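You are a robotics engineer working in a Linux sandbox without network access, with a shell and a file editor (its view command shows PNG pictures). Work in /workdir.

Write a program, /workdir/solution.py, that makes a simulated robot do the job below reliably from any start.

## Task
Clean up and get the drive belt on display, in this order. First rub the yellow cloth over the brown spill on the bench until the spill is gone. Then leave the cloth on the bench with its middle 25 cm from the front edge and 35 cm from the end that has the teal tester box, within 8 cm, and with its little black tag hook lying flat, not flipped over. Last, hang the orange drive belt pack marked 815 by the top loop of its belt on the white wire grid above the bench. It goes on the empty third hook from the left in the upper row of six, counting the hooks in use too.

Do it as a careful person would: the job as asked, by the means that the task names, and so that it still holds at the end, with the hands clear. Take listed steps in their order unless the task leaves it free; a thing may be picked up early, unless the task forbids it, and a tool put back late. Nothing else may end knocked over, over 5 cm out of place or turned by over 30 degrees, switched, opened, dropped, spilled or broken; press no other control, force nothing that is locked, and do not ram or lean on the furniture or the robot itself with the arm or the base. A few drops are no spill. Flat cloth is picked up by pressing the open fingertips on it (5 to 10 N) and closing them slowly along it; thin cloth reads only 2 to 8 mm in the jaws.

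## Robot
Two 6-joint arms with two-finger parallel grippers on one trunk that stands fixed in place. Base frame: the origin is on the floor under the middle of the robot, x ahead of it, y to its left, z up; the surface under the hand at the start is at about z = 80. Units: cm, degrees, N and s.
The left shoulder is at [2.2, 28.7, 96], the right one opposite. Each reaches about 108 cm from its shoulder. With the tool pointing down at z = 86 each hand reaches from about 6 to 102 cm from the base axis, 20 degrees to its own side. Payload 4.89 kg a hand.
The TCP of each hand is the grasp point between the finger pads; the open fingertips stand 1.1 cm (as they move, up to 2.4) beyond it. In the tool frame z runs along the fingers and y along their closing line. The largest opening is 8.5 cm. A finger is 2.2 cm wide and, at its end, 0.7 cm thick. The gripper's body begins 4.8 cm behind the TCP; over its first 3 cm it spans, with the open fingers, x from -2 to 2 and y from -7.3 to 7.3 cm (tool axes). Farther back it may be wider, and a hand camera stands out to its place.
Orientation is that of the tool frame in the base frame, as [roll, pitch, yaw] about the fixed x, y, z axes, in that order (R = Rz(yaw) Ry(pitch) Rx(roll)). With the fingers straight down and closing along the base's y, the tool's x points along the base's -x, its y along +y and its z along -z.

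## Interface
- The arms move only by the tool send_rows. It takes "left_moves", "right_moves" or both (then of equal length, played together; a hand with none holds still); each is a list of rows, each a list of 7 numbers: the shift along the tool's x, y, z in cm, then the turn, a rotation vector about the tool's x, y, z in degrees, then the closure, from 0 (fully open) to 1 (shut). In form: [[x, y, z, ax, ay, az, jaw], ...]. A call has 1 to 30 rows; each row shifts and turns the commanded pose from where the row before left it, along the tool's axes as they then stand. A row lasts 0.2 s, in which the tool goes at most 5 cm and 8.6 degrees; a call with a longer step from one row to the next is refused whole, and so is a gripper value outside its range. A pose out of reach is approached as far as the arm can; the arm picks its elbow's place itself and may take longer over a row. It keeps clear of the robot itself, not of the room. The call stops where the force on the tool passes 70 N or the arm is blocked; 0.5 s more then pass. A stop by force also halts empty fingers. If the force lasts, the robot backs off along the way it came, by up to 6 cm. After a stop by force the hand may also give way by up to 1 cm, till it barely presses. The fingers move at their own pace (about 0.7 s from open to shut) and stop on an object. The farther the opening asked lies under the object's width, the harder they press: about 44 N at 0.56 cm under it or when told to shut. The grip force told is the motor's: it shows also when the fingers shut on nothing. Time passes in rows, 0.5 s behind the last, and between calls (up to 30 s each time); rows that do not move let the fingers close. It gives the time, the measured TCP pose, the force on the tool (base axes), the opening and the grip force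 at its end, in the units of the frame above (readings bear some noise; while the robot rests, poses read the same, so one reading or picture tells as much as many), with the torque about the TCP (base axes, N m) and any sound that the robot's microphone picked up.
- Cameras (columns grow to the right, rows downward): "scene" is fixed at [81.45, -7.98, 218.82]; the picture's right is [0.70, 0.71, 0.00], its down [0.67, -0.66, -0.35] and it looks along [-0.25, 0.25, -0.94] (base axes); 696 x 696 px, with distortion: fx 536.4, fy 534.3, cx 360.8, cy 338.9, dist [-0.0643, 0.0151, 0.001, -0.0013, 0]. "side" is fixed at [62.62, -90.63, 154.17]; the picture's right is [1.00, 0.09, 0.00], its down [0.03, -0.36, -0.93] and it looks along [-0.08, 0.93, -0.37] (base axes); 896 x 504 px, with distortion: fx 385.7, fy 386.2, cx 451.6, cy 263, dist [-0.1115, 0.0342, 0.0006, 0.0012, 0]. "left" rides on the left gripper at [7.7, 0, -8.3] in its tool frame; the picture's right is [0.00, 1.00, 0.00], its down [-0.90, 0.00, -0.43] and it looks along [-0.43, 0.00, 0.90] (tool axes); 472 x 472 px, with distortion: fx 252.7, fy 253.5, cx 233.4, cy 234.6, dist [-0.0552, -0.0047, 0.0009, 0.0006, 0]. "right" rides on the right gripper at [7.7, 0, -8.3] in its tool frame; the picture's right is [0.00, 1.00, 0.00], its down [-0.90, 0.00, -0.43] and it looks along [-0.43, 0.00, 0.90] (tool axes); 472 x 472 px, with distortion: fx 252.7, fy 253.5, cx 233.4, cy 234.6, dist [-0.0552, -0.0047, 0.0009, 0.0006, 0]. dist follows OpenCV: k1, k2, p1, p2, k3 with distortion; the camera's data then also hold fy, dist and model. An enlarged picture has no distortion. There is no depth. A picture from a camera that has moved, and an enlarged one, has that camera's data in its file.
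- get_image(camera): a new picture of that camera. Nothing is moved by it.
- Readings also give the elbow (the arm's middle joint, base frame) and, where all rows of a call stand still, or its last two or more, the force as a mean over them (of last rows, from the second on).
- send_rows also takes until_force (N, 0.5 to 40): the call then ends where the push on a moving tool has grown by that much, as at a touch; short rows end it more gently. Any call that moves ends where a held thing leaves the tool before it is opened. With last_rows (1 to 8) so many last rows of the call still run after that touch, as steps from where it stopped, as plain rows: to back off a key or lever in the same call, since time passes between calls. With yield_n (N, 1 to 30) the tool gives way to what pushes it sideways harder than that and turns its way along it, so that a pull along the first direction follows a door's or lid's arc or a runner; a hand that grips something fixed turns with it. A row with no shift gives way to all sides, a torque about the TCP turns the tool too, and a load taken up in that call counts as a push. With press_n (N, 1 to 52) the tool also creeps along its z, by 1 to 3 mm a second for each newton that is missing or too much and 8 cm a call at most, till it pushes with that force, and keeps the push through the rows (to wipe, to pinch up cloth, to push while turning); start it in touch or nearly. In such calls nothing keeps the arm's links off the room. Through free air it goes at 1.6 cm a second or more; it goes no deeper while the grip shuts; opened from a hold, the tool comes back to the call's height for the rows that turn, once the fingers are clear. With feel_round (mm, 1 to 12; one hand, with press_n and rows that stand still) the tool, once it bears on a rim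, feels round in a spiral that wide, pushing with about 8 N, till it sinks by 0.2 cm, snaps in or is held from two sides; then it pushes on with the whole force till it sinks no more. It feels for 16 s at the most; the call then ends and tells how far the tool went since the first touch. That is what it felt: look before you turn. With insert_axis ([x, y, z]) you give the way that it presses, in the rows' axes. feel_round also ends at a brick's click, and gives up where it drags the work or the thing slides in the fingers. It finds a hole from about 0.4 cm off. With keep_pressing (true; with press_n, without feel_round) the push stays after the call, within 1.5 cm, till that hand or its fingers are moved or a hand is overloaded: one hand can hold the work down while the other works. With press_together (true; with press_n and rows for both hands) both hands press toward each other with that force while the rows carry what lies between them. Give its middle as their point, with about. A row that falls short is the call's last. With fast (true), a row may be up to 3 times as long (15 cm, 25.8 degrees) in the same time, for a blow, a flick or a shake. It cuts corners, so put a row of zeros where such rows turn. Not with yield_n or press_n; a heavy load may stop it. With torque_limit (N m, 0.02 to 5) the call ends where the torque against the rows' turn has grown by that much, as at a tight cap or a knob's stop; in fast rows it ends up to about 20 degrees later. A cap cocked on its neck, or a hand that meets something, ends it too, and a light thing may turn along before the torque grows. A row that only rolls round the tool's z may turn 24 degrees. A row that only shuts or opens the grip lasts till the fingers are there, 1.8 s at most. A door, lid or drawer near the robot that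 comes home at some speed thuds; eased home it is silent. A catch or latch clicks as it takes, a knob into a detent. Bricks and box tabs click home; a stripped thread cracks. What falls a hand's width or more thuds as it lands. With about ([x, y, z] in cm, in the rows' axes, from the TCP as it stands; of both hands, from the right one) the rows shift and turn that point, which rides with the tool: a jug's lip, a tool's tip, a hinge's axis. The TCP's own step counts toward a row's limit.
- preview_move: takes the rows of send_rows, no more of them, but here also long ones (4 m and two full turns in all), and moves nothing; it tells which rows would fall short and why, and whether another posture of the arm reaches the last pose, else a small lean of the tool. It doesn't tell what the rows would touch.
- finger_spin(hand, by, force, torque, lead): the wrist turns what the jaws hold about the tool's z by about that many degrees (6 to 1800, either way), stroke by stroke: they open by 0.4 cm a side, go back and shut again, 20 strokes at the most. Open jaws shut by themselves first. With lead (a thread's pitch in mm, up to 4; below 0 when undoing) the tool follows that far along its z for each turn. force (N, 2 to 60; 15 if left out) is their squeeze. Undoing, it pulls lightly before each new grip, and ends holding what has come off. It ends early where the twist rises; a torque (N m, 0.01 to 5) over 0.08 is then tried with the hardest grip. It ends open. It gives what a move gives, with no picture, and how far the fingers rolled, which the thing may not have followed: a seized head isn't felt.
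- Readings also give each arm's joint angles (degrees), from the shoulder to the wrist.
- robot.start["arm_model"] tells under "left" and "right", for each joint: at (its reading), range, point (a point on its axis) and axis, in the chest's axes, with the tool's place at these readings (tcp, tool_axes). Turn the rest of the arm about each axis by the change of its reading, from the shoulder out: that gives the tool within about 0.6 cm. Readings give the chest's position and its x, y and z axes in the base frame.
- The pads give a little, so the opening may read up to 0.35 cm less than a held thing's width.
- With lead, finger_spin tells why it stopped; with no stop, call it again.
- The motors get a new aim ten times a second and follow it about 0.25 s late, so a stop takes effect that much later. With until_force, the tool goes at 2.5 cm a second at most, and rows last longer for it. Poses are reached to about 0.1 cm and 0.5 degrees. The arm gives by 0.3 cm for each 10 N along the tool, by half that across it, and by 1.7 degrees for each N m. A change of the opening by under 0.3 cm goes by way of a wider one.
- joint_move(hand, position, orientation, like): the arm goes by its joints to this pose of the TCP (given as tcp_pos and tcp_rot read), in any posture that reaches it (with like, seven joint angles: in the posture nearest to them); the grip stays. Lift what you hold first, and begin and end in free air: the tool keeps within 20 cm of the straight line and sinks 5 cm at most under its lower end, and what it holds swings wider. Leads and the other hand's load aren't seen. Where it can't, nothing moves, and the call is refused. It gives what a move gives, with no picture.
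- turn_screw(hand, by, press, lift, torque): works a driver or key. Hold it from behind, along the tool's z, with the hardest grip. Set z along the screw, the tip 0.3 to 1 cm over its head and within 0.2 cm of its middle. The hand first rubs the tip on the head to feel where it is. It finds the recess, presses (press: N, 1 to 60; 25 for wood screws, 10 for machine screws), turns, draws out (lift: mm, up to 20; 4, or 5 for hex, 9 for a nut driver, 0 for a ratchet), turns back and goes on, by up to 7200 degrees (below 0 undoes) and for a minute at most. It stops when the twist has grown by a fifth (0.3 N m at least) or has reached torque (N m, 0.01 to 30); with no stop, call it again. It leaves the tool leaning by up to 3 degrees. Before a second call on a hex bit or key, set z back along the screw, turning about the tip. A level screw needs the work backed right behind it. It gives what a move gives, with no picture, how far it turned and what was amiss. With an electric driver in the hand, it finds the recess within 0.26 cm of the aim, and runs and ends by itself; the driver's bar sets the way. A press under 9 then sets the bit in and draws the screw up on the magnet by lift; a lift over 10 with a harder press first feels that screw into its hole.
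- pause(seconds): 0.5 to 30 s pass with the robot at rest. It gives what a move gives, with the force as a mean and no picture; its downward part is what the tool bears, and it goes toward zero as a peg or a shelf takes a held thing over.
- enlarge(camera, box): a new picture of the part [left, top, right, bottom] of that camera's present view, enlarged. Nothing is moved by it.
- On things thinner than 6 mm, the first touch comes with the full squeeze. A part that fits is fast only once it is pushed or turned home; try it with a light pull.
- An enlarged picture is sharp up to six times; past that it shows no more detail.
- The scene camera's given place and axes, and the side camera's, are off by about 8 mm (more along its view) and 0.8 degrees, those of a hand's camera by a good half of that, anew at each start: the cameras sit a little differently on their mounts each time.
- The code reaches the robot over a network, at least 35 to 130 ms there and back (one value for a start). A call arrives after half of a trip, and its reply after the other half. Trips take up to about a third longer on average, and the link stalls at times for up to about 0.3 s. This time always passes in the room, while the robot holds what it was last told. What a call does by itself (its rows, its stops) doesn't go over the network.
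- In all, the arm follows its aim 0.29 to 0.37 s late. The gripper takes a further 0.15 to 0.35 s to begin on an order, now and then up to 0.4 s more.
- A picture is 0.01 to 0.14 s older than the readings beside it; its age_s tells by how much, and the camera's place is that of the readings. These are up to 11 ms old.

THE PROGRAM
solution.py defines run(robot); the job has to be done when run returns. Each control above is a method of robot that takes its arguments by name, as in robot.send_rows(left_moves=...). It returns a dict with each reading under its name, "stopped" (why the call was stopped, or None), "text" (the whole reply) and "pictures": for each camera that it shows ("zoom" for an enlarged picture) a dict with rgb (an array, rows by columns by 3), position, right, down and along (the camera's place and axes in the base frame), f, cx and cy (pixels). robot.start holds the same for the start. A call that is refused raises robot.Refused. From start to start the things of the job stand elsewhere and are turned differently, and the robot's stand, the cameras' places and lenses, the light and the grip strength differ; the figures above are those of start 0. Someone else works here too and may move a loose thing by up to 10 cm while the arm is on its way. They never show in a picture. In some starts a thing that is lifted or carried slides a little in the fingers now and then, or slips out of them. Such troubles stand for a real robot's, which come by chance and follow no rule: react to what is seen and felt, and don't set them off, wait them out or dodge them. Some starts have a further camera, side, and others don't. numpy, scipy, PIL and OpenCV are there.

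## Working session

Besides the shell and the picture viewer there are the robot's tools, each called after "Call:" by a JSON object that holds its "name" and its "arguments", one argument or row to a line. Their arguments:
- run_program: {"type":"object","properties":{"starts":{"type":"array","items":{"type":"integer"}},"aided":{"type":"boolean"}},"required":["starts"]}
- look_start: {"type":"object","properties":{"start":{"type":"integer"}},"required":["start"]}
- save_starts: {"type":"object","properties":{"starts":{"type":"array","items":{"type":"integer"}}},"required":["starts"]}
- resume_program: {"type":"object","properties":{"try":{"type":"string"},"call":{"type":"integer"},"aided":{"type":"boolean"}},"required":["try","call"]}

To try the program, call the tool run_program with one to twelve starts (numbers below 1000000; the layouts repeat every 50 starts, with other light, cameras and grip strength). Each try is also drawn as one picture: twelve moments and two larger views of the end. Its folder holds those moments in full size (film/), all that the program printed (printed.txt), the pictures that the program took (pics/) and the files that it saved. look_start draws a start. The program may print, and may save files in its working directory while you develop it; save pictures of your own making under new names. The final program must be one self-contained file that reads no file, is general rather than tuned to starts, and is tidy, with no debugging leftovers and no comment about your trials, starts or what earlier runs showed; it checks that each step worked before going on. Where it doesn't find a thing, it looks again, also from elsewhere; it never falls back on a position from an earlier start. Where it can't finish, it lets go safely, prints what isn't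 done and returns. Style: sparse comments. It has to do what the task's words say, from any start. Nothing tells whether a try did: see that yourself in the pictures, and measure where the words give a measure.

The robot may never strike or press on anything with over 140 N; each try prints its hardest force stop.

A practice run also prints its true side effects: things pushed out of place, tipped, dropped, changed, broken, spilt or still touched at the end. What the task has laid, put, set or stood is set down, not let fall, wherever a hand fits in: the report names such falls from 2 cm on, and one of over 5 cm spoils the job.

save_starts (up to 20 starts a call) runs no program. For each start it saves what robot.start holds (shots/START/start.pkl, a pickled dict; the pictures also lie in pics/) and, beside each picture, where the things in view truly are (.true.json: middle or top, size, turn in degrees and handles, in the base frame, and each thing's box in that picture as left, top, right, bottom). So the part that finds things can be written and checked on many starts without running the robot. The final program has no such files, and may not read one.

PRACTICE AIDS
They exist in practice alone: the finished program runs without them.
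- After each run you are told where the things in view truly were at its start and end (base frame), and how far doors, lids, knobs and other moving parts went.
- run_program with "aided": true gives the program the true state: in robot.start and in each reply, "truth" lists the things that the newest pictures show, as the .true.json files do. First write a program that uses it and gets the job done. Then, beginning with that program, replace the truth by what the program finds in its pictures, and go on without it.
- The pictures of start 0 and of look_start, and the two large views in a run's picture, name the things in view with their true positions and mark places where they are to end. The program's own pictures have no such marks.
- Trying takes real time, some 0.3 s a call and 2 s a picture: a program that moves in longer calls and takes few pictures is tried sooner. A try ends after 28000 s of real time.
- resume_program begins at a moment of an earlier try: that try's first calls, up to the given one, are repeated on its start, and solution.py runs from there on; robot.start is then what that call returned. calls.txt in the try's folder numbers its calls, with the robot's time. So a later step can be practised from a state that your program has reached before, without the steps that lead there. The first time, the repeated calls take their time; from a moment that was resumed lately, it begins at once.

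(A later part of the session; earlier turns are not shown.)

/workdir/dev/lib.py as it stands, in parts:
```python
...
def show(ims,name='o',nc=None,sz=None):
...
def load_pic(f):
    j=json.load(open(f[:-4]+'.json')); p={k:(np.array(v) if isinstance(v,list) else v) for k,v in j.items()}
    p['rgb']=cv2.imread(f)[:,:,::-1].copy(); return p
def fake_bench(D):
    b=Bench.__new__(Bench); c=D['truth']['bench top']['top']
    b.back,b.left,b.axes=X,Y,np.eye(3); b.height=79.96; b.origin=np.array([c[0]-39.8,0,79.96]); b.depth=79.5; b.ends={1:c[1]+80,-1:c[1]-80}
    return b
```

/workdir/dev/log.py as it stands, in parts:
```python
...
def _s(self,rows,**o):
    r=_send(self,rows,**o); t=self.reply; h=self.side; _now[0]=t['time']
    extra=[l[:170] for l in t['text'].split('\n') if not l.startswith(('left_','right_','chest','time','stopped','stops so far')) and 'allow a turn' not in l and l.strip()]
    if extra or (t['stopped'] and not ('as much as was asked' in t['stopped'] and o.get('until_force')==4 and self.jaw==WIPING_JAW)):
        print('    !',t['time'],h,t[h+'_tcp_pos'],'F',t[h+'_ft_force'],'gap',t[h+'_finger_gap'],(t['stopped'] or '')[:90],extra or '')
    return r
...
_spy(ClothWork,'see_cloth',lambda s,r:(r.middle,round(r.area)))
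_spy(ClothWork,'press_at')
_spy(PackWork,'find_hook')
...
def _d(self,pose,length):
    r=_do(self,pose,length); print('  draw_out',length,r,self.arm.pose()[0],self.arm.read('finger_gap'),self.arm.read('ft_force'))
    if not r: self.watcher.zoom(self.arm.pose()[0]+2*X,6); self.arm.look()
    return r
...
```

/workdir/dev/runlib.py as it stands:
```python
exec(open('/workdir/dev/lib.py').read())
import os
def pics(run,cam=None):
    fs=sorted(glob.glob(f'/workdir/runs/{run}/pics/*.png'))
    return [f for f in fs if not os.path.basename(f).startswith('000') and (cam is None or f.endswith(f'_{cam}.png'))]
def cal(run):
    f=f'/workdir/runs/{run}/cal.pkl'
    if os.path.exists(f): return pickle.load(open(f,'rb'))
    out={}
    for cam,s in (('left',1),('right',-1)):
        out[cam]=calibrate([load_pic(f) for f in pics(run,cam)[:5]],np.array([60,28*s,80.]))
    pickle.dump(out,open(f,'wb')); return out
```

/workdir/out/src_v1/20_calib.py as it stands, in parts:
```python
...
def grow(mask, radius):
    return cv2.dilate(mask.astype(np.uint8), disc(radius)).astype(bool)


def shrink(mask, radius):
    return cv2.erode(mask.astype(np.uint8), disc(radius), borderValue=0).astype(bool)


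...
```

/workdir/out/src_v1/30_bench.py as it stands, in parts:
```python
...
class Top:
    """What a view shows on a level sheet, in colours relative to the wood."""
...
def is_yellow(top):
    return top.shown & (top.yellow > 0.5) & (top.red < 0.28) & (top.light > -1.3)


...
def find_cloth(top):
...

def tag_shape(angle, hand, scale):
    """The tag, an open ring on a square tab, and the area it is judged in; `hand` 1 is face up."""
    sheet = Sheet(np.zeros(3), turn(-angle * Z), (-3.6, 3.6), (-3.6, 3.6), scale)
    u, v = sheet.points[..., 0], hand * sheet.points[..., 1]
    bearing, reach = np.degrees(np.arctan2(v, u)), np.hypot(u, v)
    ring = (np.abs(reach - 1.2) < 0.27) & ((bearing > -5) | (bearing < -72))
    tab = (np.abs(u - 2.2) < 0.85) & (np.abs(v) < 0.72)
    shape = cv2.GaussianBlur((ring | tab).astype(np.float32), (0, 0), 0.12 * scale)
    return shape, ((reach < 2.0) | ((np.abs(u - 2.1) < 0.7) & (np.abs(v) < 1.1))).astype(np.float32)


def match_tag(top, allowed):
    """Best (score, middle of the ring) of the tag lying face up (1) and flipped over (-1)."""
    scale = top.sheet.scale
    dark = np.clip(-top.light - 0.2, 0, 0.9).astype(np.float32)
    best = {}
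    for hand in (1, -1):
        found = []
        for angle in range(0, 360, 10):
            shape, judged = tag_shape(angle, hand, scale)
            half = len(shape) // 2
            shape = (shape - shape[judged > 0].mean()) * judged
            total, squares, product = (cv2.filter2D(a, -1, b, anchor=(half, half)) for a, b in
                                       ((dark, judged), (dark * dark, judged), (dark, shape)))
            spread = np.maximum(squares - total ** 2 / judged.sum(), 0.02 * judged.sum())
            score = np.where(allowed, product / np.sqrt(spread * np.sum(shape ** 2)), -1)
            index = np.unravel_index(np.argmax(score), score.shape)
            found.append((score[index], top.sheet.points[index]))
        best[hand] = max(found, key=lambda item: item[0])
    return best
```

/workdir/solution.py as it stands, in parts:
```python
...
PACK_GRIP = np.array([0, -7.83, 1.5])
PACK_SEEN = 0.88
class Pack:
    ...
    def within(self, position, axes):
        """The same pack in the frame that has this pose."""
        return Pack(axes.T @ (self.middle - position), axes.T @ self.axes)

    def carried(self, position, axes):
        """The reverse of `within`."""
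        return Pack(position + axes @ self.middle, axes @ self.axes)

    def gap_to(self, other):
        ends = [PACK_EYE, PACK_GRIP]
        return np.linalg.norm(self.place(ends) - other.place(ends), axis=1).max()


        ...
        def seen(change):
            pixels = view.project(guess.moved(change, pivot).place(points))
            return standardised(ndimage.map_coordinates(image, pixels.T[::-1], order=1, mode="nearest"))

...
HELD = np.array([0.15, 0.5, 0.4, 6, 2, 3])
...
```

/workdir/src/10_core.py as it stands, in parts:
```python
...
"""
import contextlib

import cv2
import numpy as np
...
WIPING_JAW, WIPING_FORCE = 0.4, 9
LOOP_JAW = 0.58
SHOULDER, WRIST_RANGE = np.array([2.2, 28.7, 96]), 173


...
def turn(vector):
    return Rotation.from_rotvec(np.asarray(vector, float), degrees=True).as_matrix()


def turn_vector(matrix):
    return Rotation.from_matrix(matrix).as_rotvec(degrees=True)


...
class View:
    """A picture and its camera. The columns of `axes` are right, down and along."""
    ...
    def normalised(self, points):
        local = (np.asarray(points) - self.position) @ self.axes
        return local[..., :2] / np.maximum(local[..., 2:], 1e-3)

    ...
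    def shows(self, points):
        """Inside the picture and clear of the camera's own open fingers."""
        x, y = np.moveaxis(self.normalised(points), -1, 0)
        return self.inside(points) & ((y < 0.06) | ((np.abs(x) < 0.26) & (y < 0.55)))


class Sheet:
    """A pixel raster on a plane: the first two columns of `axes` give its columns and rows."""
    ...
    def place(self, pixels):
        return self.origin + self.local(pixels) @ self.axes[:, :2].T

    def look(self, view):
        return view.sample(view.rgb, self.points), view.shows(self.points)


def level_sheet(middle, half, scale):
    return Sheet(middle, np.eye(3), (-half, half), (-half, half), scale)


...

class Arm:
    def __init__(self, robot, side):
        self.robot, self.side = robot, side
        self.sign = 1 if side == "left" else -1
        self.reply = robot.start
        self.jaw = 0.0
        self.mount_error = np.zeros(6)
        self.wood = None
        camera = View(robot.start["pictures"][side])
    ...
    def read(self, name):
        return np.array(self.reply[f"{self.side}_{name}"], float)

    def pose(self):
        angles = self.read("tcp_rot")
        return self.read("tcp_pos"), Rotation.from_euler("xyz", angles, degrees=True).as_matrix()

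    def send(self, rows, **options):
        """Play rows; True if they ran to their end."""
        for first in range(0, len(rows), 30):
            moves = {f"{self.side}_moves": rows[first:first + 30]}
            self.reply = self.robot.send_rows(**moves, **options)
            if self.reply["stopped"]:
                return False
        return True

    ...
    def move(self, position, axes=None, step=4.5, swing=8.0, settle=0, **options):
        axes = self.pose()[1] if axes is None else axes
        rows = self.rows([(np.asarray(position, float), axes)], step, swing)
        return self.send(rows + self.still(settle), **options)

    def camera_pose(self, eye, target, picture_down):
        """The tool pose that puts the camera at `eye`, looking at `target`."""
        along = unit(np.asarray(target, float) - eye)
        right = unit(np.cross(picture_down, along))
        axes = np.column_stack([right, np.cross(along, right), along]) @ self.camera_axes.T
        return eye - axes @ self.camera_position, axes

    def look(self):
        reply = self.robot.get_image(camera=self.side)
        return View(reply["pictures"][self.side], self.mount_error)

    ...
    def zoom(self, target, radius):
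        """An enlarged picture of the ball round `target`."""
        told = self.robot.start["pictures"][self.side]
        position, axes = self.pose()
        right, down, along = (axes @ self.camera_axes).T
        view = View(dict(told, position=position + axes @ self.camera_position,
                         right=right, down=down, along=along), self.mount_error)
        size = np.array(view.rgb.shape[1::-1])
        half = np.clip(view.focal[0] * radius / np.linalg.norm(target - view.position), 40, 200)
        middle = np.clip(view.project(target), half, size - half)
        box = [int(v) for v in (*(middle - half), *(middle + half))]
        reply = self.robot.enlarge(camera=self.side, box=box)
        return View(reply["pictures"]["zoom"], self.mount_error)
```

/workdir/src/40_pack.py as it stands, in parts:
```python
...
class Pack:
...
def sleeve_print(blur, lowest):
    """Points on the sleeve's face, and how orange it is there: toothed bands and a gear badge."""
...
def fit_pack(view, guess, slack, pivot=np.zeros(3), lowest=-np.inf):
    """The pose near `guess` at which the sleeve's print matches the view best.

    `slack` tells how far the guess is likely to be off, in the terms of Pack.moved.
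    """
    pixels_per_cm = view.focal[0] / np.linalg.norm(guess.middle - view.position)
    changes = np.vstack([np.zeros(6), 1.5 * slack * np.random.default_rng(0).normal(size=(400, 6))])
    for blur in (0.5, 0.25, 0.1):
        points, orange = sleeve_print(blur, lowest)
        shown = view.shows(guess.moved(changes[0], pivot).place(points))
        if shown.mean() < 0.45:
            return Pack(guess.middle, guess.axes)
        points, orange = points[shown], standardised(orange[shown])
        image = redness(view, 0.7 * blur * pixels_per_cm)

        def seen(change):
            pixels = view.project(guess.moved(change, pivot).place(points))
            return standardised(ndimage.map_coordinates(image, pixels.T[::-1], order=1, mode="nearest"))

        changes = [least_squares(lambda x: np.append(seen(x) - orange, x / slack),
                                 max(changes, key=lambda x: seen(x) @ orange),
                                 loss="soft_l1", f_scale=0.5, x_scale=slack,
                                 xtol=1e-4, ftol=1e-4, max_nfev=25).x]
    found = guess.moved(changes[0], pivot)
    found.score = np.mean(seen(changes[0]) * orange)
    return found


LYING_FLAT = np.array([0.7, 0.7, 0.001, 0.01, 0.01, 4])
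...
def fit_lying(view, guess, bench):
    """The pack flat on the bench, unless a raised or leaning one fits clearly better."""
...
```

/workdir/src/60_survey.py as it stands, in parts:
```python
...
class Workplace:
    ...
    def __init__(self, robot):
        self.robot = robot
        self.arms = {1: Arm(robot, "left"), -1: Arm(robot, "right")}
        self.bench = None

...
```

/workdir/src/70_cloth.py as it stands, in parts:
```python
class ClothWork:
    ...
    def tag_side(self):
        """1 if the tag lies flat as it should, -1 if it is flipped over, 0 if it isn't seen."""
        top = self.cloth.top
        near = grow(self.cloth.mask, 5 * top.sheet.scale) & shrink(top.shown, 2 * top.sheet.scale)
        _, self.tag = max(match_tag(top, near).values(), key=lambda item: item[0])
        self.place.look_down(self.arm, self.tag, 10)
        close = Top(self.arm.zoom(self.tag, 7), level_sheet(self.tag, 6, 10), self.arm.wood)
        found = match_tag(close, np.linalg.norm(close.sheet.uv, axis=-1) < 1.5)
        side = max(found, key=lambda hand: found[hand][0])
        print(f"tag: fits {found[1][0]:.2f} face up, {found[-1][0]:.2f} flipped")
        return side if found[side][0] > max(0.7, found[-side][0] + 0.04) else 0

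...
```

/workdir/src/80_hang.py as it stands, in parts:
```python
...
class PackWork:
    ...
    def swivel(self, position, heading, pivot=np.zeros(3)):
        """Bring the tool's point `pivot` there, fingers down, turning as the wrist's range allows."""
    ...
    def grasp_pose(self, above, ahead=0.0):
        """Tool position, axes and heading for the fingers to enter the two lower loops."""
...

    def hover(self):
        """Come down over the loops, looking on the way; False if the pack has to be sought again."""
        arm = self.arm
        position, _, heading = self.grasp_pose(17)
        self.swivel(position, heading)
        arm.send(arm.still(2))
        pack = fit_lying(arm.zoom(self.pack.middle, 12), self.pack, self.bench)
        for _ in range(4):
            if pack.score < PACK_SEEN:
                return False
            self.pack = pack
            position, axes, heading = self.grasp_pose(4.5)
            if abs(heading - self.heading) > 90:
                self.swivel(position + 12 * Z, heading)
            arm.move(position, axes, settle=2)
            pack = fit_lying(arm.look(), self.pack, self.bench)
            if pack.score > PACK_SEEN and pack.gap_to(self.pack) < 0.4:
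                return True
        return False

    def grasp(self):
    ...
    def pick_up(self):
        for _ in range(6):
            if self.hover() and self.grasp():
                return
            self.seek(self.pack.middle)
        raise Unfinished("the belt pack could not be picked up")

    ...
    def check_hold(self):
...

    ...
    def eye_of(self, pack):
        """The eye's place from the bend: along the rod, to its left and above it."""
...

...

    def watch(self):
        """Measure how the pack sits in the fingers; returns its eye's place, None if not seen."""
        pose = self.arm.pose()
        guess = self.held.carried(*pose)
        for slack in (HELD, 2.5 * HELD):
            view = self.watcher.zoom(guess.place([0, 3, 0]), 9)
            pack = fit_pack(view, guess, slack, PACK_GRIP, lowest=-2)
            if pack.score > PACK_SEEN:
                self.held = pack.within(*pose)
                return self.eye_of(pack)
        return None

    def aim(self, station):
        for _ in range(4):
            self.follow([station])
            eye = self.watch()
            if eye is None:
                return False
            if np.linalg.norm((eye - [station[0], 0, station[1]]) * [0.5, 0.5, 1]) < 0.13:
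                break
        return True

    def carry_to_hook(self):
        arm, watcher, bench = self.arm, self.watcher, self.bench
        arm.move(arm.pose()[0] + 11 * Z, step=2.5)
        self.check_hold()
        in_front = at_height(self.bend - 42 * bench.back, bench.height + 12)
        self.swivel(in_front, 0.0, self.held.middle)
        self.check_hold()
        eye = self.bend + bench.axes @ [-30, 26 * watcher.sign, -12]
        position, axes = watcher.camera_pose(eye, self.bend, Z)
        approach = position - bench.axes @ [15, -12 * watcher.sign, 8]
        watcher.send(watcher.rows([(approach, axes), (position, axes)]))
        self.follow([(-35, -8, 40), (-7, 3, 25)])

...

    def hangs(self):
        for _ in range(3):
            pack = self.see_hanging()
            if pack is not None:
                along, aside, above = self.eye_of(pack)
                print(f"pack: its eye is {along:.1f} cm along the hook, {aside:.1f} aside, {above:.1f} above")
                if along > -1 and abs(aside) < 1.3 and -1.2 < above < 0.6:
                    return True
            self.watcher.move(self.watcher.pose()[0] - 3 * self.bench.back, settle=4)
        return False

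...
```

View /workdir/out/cat.png

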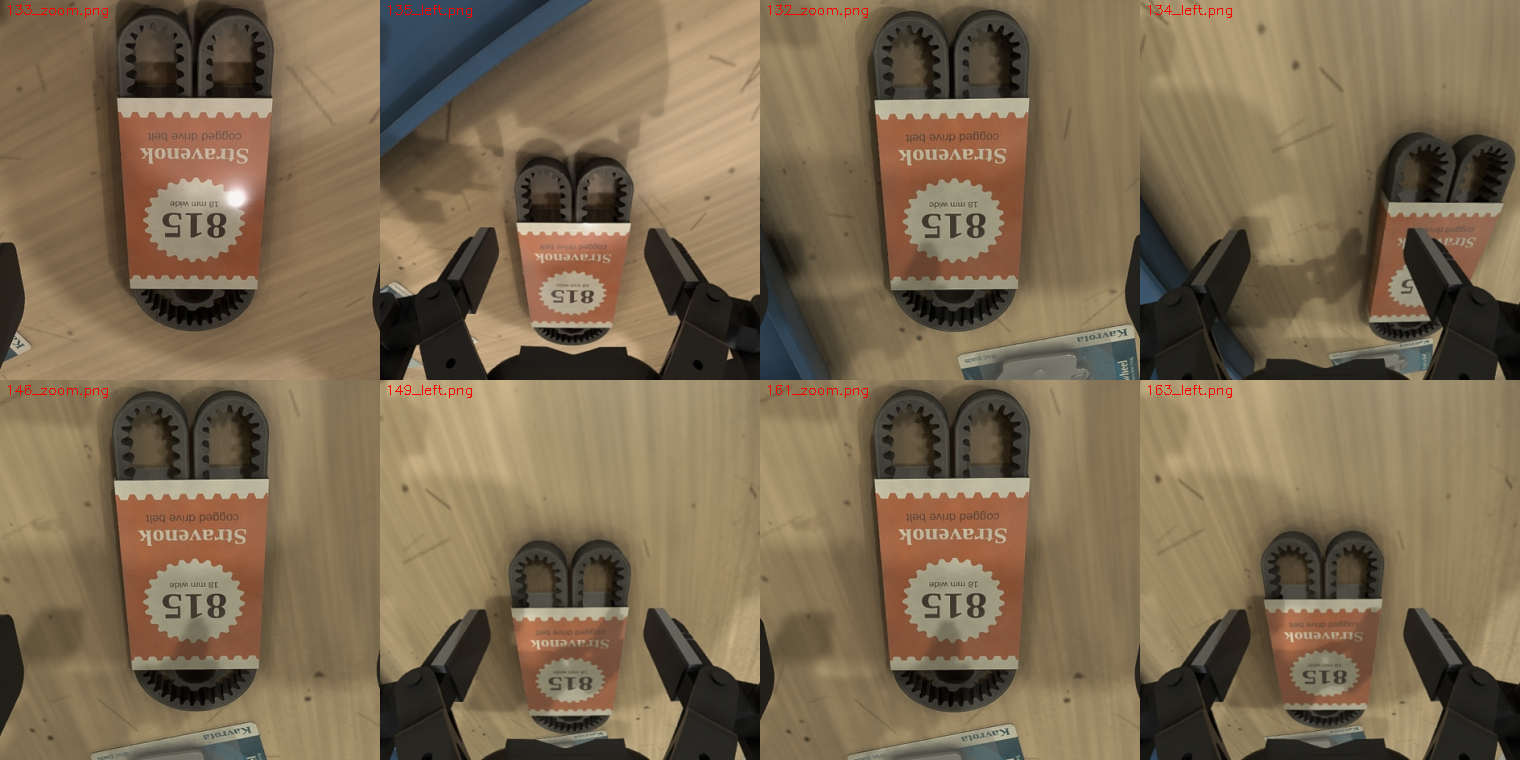

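```bash
cd /workdir; cat > dev/t_d4.py <<'E'
exec(open('/workdir/dev/runlib.py').read())
b=fake_bench({'truth':{'bench top':{'top':[65,15]}}})
C=cal('018_start65')['left']
for n in ('149_left','163_left'):
    v=View(load_pic(f'runs/018_start65/pics/{n}.png'),C[0])
    g=Pack(np.array([50.26,25.58,81.06]),turn(-11.54*Z))
    for blur in (0.5,0.25,0.1):
        p,o=sleeve_print(blur,-np.inf); print(blur,v.shows(g.place(p)).mean(),v.normalised(g.place(p))[:,1].max())
    a=fit_pack(v,g,LYING_FLAT); print(n,a.middle,turn_vector(a.axes),a.score)
    a=fit_lying(v,g,b); print(n,a.middle,turn_vector(a.axes),a.score)
E
python3 dev/t_d4.py
```

```text
0.5 0.44257112750263433 0.7280606823623091
0.25 0.48080078765999346 0.730993974931914
0.1 0.49654714475431605 0.7338748771519757
149_left [50.26 25.58 81.06] [  0.     0.   -11.54] 0.0
149_left [50.26 25.58 81.06] [  0.     0.   -11.54] 0.0
0.5 0.47839831401475236 0.6982325764192564
0.25 0.5063997374466689 0.7011745910213413
0.1 0.5262948207171315 0.7040834395644733
163_left [50.27 25.54 81.06] [  0.    -0.   -11.46] 0.9861840191678647
163_left [50.27 25.54 81.06] [  0.    -0.   -11.46] 0.9861840191924318
```

```bash
cd /workdir; cat > dev/t_tag2.py <<'E'
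exec(open('/workdir/dev/runlib.py').read())
T={'018_start63':[56.0,-42.8,-52],'018_start64':[65.2,-43,-52],'018_start65':[60.8,-42.8,-51]}
ims=[]
for run,t in T.items():
    C=cal(run)['right']; f=pics(run,'zoom')[0]; v=View(load_pic(f),C[0])
    sh=Sheet(np.array([t[0],t[1],80.35]),turn(t[2]*Z),(-5,5),(-5,5),40)
    im=sh.look(v)[0].copy(); im=np.clip(255*(im/255.)**0.6,0,255).astype(np.uint8)
    for k in range(0,400,40): im[k,::4]=(0,255,255); im[::4,k]=(0,255,255)
    ims+= [v.rgb,im[::-1]]
show(ims[0::2]+ims[1::2],nc=3,sz=500)
E
python3 dev/t_tag2.py
```

```text
(no output)
```

View /workdir/out/o.png

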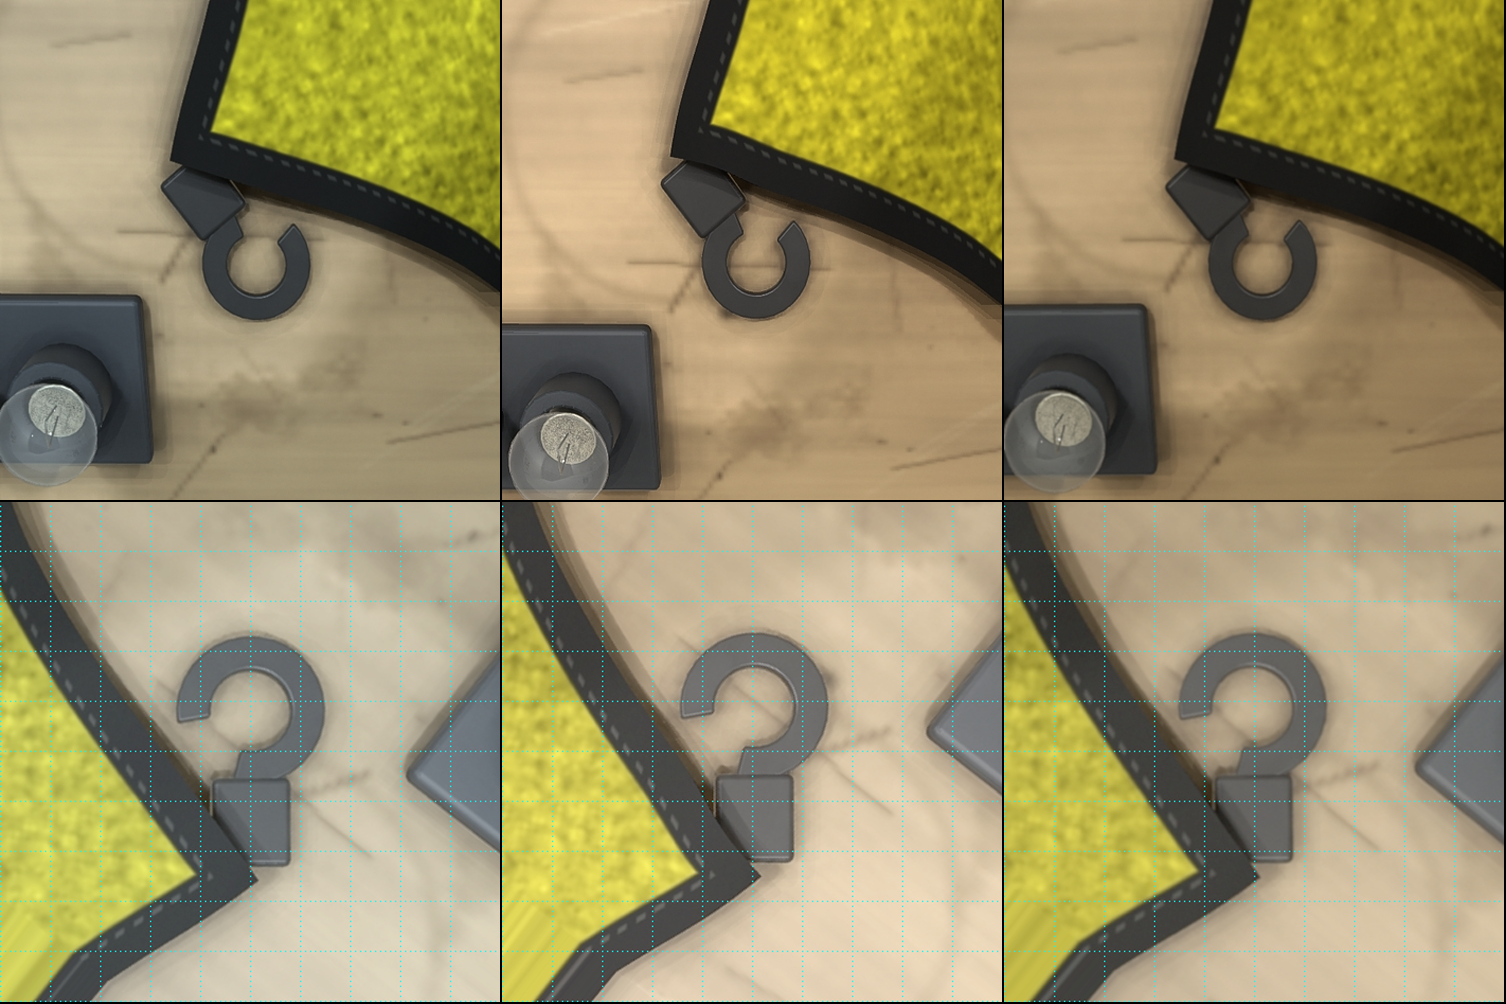

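```bash
cd /workdir; python3 - <<'E'
s=open('src/30_bench.py').read()
s=s[:s.index('def tag_shape')]+'''def tag_shape(angle, hand, scale):
    """The tag, an open ring on a square tab, and the area it is judged in; `hand` 1 is face up."""
    sheet = Sheet(np.zeros(3), turn(-angle * Z), (-3.6, 3.6), (-3.6, 3.6), scale)
    u, v = sheet.points[..., 0], hand * sheet.points[..., 1]
    bearing, reach = np.degrees(np.arctan2(v, u)), np.hypot(u, v)
    ring = (np.abs(reach - 1.15) < 0.35) & ((bearing > -13) | (bearing < -80))
    tab = (np.abs(u - 2.2) < 0.87) & (np.abs(v) < 0.8)
    shape = cv2.GaussianBlur((ring | tab).astype(np.float32), (0, 0), 0.12 * scale)
    judged = (reach < 2.0) | ((np.abs(u - 2.1) < 0.7) & (np.abs(v) < 1.2))
    return shape, judged.astype(np.float32)


def match_tag(top, allowed):
    """Best (score, middle of the ring) of the tag lying face up (1) and flipped over (-1)."""
    scale = top.sheet.scale
    dark = np.clip(-top.light - 0.25, 0, 0.6).astype(np.float32)
    yellow = is_yellow(top)
    hem = grow(yellow, 1.1 * scale) & ~yellow & (top.light < -1.2)
    counted = (top.shown & ~hem).astype(np.float32)
    best = {}
    for hand in (1, -1):
        found = []
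        for angle in range(0, 360, 8):
            shape, judged = tag_shape(angle, hand, scale)
            half = len(shape) // 2

            def total(image, kernel):
                return cv2.filter2D(image * counted, -1, kernel * judged, anchor=(half, half))

            count, darks, shapes = np.maximum(total(1, 1), 1), total(dark, 1), total(1, shape)
            spreads = [np.maximum(total(dark * dark, 1) - darks ** 2 / count, 0.02 * count),
                       np.maximum(total(1, shape * shape) - shapes ** 2 / count, 0.1 * count)]
            score = (total(dark, shape) - darks * shapes / count) / np.sqrt(np.prod(spreads, 0))
            score[~allowed | (count < 0.55 * judged.sum())] = -1
            index = np.unravel_index(np.argmax(score), score.shape)
            found.append((score[index], top.sheet.points[index]))
        best[hand] = max(found, key=lambda item: item[0])
    return best
'''
open('src/30_bench.py','w').write(s)
s=open('src/10_core.py').read()
s=s.replace("(y < 0.55)","(y < 0.66)")
open('src/10_core.py','w').write(s)
s=open('src/40_pack.py').read()
s=s.replace("shown.mean() < 0.45","shown.mean() < 0.4")
open('src/40_pack.py','w').write(s)
E
cat > dev/t_tag3.py <<'E'
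exec(open('/workdir/dev/runlib.py').read())
T={'018_start63':[56.0,-42.8,-52],'018_start64':[65.2,-43,-52],'018_start65':[60.8,-42.8,-51]}
ims=[]
for run,t in T.items():
    C=cal(run)['right']; f=pics(run,'zoom')[0]; v=View(load_pic(f),C[0])
    mid=np.array([t[0]+.6,t[1]+.5,80.35])
    top=Top(v,level_sheet(mid,6,10),C[3]); t0=time.time()
    print(match_tag(top,np.linalg.norm(top.sheet.uv,axis=-1)<1.5),time.time()-t0)
    y=is_yellow(top); hem=grow(y,11)&~y&(top.light<-1.2); ims+=[np.clip(top.light,-2.5,0.5),hem]
    print('light tag',top.light[60,49],'hem',np.median(top.light[hem]))
    for f in [f for f in pics(run,'right') if 30<int(os.path.basename(f)[:3])<100][-6:]:
        v=View(load_pic(f),C[0]); top=Top(v,level_sheet(np.array([t[0]-5,-20,80.35]),40,5),C[3]); c=find_cloth(top)
        if c is None or not c.in_full_view: continue
        t0=time.time(); near=grow(c.mask,25)&shrink(top.shown,10)
        print('   ',f[-14:],c.middle,{k:(round(float(a),2),b[:2]) for k,(a,b) in match_tag(top,near).items()},round(time.time()-t0,1))
show(ims,nc=6,sz=240)
E
python3 dev/t_tag3.py
```

```text
{1: (np.float32(0.9296022), array([ 56.7 , -42.3 ,  80.35])), -1: (np.float32(0.6845772), array([ 56.7 , -42.3 ,  80.35]))} 1.1289172172546387
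light tag -0.12426138 hem -1.5418906
    /067_right.png [45.82 -6.15 80.35] {1: (0.93, array([ 60.4, -21.2])), -1: (0.69, array([ 60.4, -21.2]))} 5.6
    /082_right.png [ 50.72 -25.32  80.35] {1: (0.63, array([ 47.8, -17.4])), -1: (0.65, array([ 47.8, -17.6]))} 5.3
    /096_right.png [ 46.02 -28.06  80.35] {1: (0.79, array([ 56.4, -42.4])), -1: (0.68, array([ 56.4, -42.4]))} 5.1
{1: (np.float32(0.9268232), array([ 65.9 , -42.5 ,  80.35])), -1: (np.float32(0.6863544), array([ 65.9 , -42.5 ,  80.35]))} 1.1778461933135986
light tag -0.16690493 hem -1.5273247
    /067_right.png [56.19 -6.21 80.35] {1: (0.93, array([ 70.2, -21.6])), -1: (0.7, array([ 70.2, -21.6]))} 5.2
    /083_right.png [ 60.97 -25.19  80.35] {1: (0.67, array([ 70.4, -38.2])), -1: (0.61, array([ 59.6, -17.6]))} 5.0
    /096_right.png [ 55.92 -28.04  80.35] {1: (0.83, array([ 65.8, -42.4])), -1: (0.7, array([ 65.8, -42.4]))} 4.7
{1: (np.float32(0.92166865), array([ 61.5 , -42.2 ,  80.35])), -1: (np.float32(0.6763254), array([ 61.5 , -42.3 ,  80.35]))} 1.0730724334716797
light tag -0.13781667 hem -1.5539979
    /067_right.png [50.92 -6.28 80.35] {1: (0.94, array([ 65.4, -21.2])), -1: (0.69, array([ 65.4, -21.2]))} 4.8
    /081_right.png [ 56.01 -25.24  80.35] {1: (0.62, array([ 51. , -18.2])), -1: (0.67, array([ 53. , -17.4]))} 5.0
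    /095_right.png [ 51.19 -27.98  80.35] {1: (0.76, array([ 61.4, -42.2])), -1: (0.63, array([ 50. , -19.4]))} 5.5
```

```bash
cd /workdir; python3 - <<'E'
import re
s=open('src/10_core.py').read()
old=s[s.index('class Arm:'):s.index('    def pose(self):')]
new='''class Link:
    """The robot's controls and its latest readings."""

    def __init__(self, robot):
        self.robot, self.readings = robot, dict(robot.start)

    def call(self, control, **arguments):
        reply = getattr(self.robot, control)(**arguments)
        self.readings.update(reply)
        return reply


class Arm:
    def __init__(self, link, side):
        self.link, self.side = link, side
        self.sign = 1 if side == "left" else -1
        self.jaw = 0.0
        self.mount_error = np.zeros(6)
        self.wood = None
        self.lens = link.robot.start["pictures"][side]
        camera = View(self.lens)
        position, axes = self.pose()
        self.camera_position = axes.T @ (camera.position - position)
        self.camera_axes = turn(turn_vector(axes.T @ camera.axes))

    def read(self, name):
        return np.array(self.link.readings[f"{self.side}_{name}"], float)

'''
s=s.replace(old,new)
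s=s.replace('''            self.reply = self.robot.send_rows(**moves, **options)
            if self.reply["stopped"]:''','''            if self.link.call("send_rows", **moves, **options)["stopped"]:''')
s=s.replace('self.robot.get_image(camera=self.side)','self.link.call("get_image", camera=self.side)')
s=s.replace('self.robot.enlarge(camera=self.side, box=box)','self.link.call("enlarge", camera=self.side, box=box)')
s=s.replace('''        told = self.robot.start["pictures"][self.side]
''','').replace('dict(told, position','dict(self.lens, position')
s=s.replace('import contextlib\n','import contextlib\nimport itertools\n')
s=s.replace('LOOP_JAW = 0.58\n','LOOP_JAW = 0.58\nWATCH_POINTS = [(-30, 26, -12), (-33, 25, -3), (-27, 30, -18)]\n')
open('src/10_core.py','w').write(s)
s=open('src/60_survey.py').read()
s=s.replace('''        self.robot = robot
        self.arms = {1: Arm(robot, "left"), -1: Arm(robot, "right")}''','''        link = Link(robot)
        self.arms = {1: Arm(link, "left"), -1: Arm(link, "right")}''')
open('src/60_survey.py','w').write(s)
s=open('src/70_cloth.py').read()
s=s.replace("max(0.7, found[-side][0] + 0.04)","max(0.75, found[-side][0] + 0.06)")
open('src/70_cloth.py','w').write(s)
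s=open('src/80_hang.py').read()
s=s.replace('''    def hover(self):''','''    def hover(self, aside):''').replace('''        position, _, heading = self.grasp_pose(17)
        self.swivel(position, heading)''','''        position, axes, heading = self.grasp_pose(17)
        self.swivel(position + aside * axes[:, 1], heading)''')
s=s.replace("if pack.score > PACK_SEEN and pack.gap_to(self.pack) < 0.4:","if pack.score > 0.75 and pack.gap_to(self.pack) < 0.4:")
s=s.replace('''        for _ in range(6):
            if self.hover() and self.grasp():''','''        for aside in (0, 3, -3) * 2:
            if self.hover(aside) and self.grasp():''')
old=s[s.index('    def watch(self):'):s.index('    def aim(')]
new='''    def next_watch_point(self):
        along, aside, above = next(self.watch_points)
        eye = self.bend + self.bench.axes @ [along, aside * self.watcher.sign, above]
        return self.watcher.camera_pose(eye, self.bend, Z)

    def watch(self):
        """Measure how the pack sits in the fingers; returns its eye's place, None if not seen."""
        for _ in WATCH_POINTS:
            view = self.watcher.zoom(self.held.carried(*self.arm.pose()).place([0, 3, 0]), 9)
            self.check_hold()
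            pose = self.arm.pose()
            for slack in (HELD, 2.5 * HELD):
                pack = fit_pack(view, self.held.carried(*pose), slack, PACK_GRIP, lowest=-2)
                if pack.score > PACK_SEEN:
                    self.held = pack.within(*pose)
                    return self.eye_of(pack)
            self.watcher.move(*self.next_watch_point(), settle=3)
        return None

'''
s=s.replace(old,new)
s=s.replace('''        eye = self.bend + bench.axes @ [-30, 26 * watcher.sign, -12]
        position, axes = watcher.camera_pose(eye, self.bend, Z)
''','''        self.watch_points = itertools.cycle(WATCH_POINTS)
        position, axes = self.next_watch_point()
''')
s=s.replace('''            self.watcher.move(self.watcher.pose()[0] - 3 * self.bench.back, settle=4)''','''            self.watcher.move(*self.next_watch_point(), settle=3)''')
s=s.replace('''    def hangs(self):
        for _ in range(3):''','''    def hangs(self):
        for _ in WATCH_POINTS:''')
open('src/80_hang.py','w').write(s)
s=open('dev/log.py').read()
s=s.replace("t=self.reply;","t=self.link.readings;")
s=s.replace("""print('  draw_out',length,r,self.arm.pose()[0],self.arm.read('finger_gap'),self.arm.read('ft_force'))
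    if not r: self""","""
    if not r: print('  draw_out',length,r,self.arm.pose()[0],self.arm.read('finger_gap'),self.arm.read('ft_force')); self""")
s+='''
_fp=fit_pack
def fit_pack(*a,**k):
    r=_fp(*a,**k)
    if 'lowest' in k and r.score<0.95: print('   watch score',round(r.score,3))
    return r
'''
open('dev/log.py','w').write(s)
E
sed -i "s/^_spy(ClothWork,'see_cloth'.*$//; s/^_spy(ClothWork,'press_at')$/_pa=ClothWork.press_at\ndef _p(s,x):\n    r=_pa(s,x)\n    if not r: print('  press_at False')\n    return r\nClothWork.press_at=_p/" dev/log.py
cat src/*.py dev/log.py > solution.py; python3 -c "import solution"; grep -n "self.robot\|\.reply" solution.py
```

```text
126:        self.robot, self.readings = robot, dict(robot.start)
129:        reply = getattr(self.robot, control)(**arguments)
```

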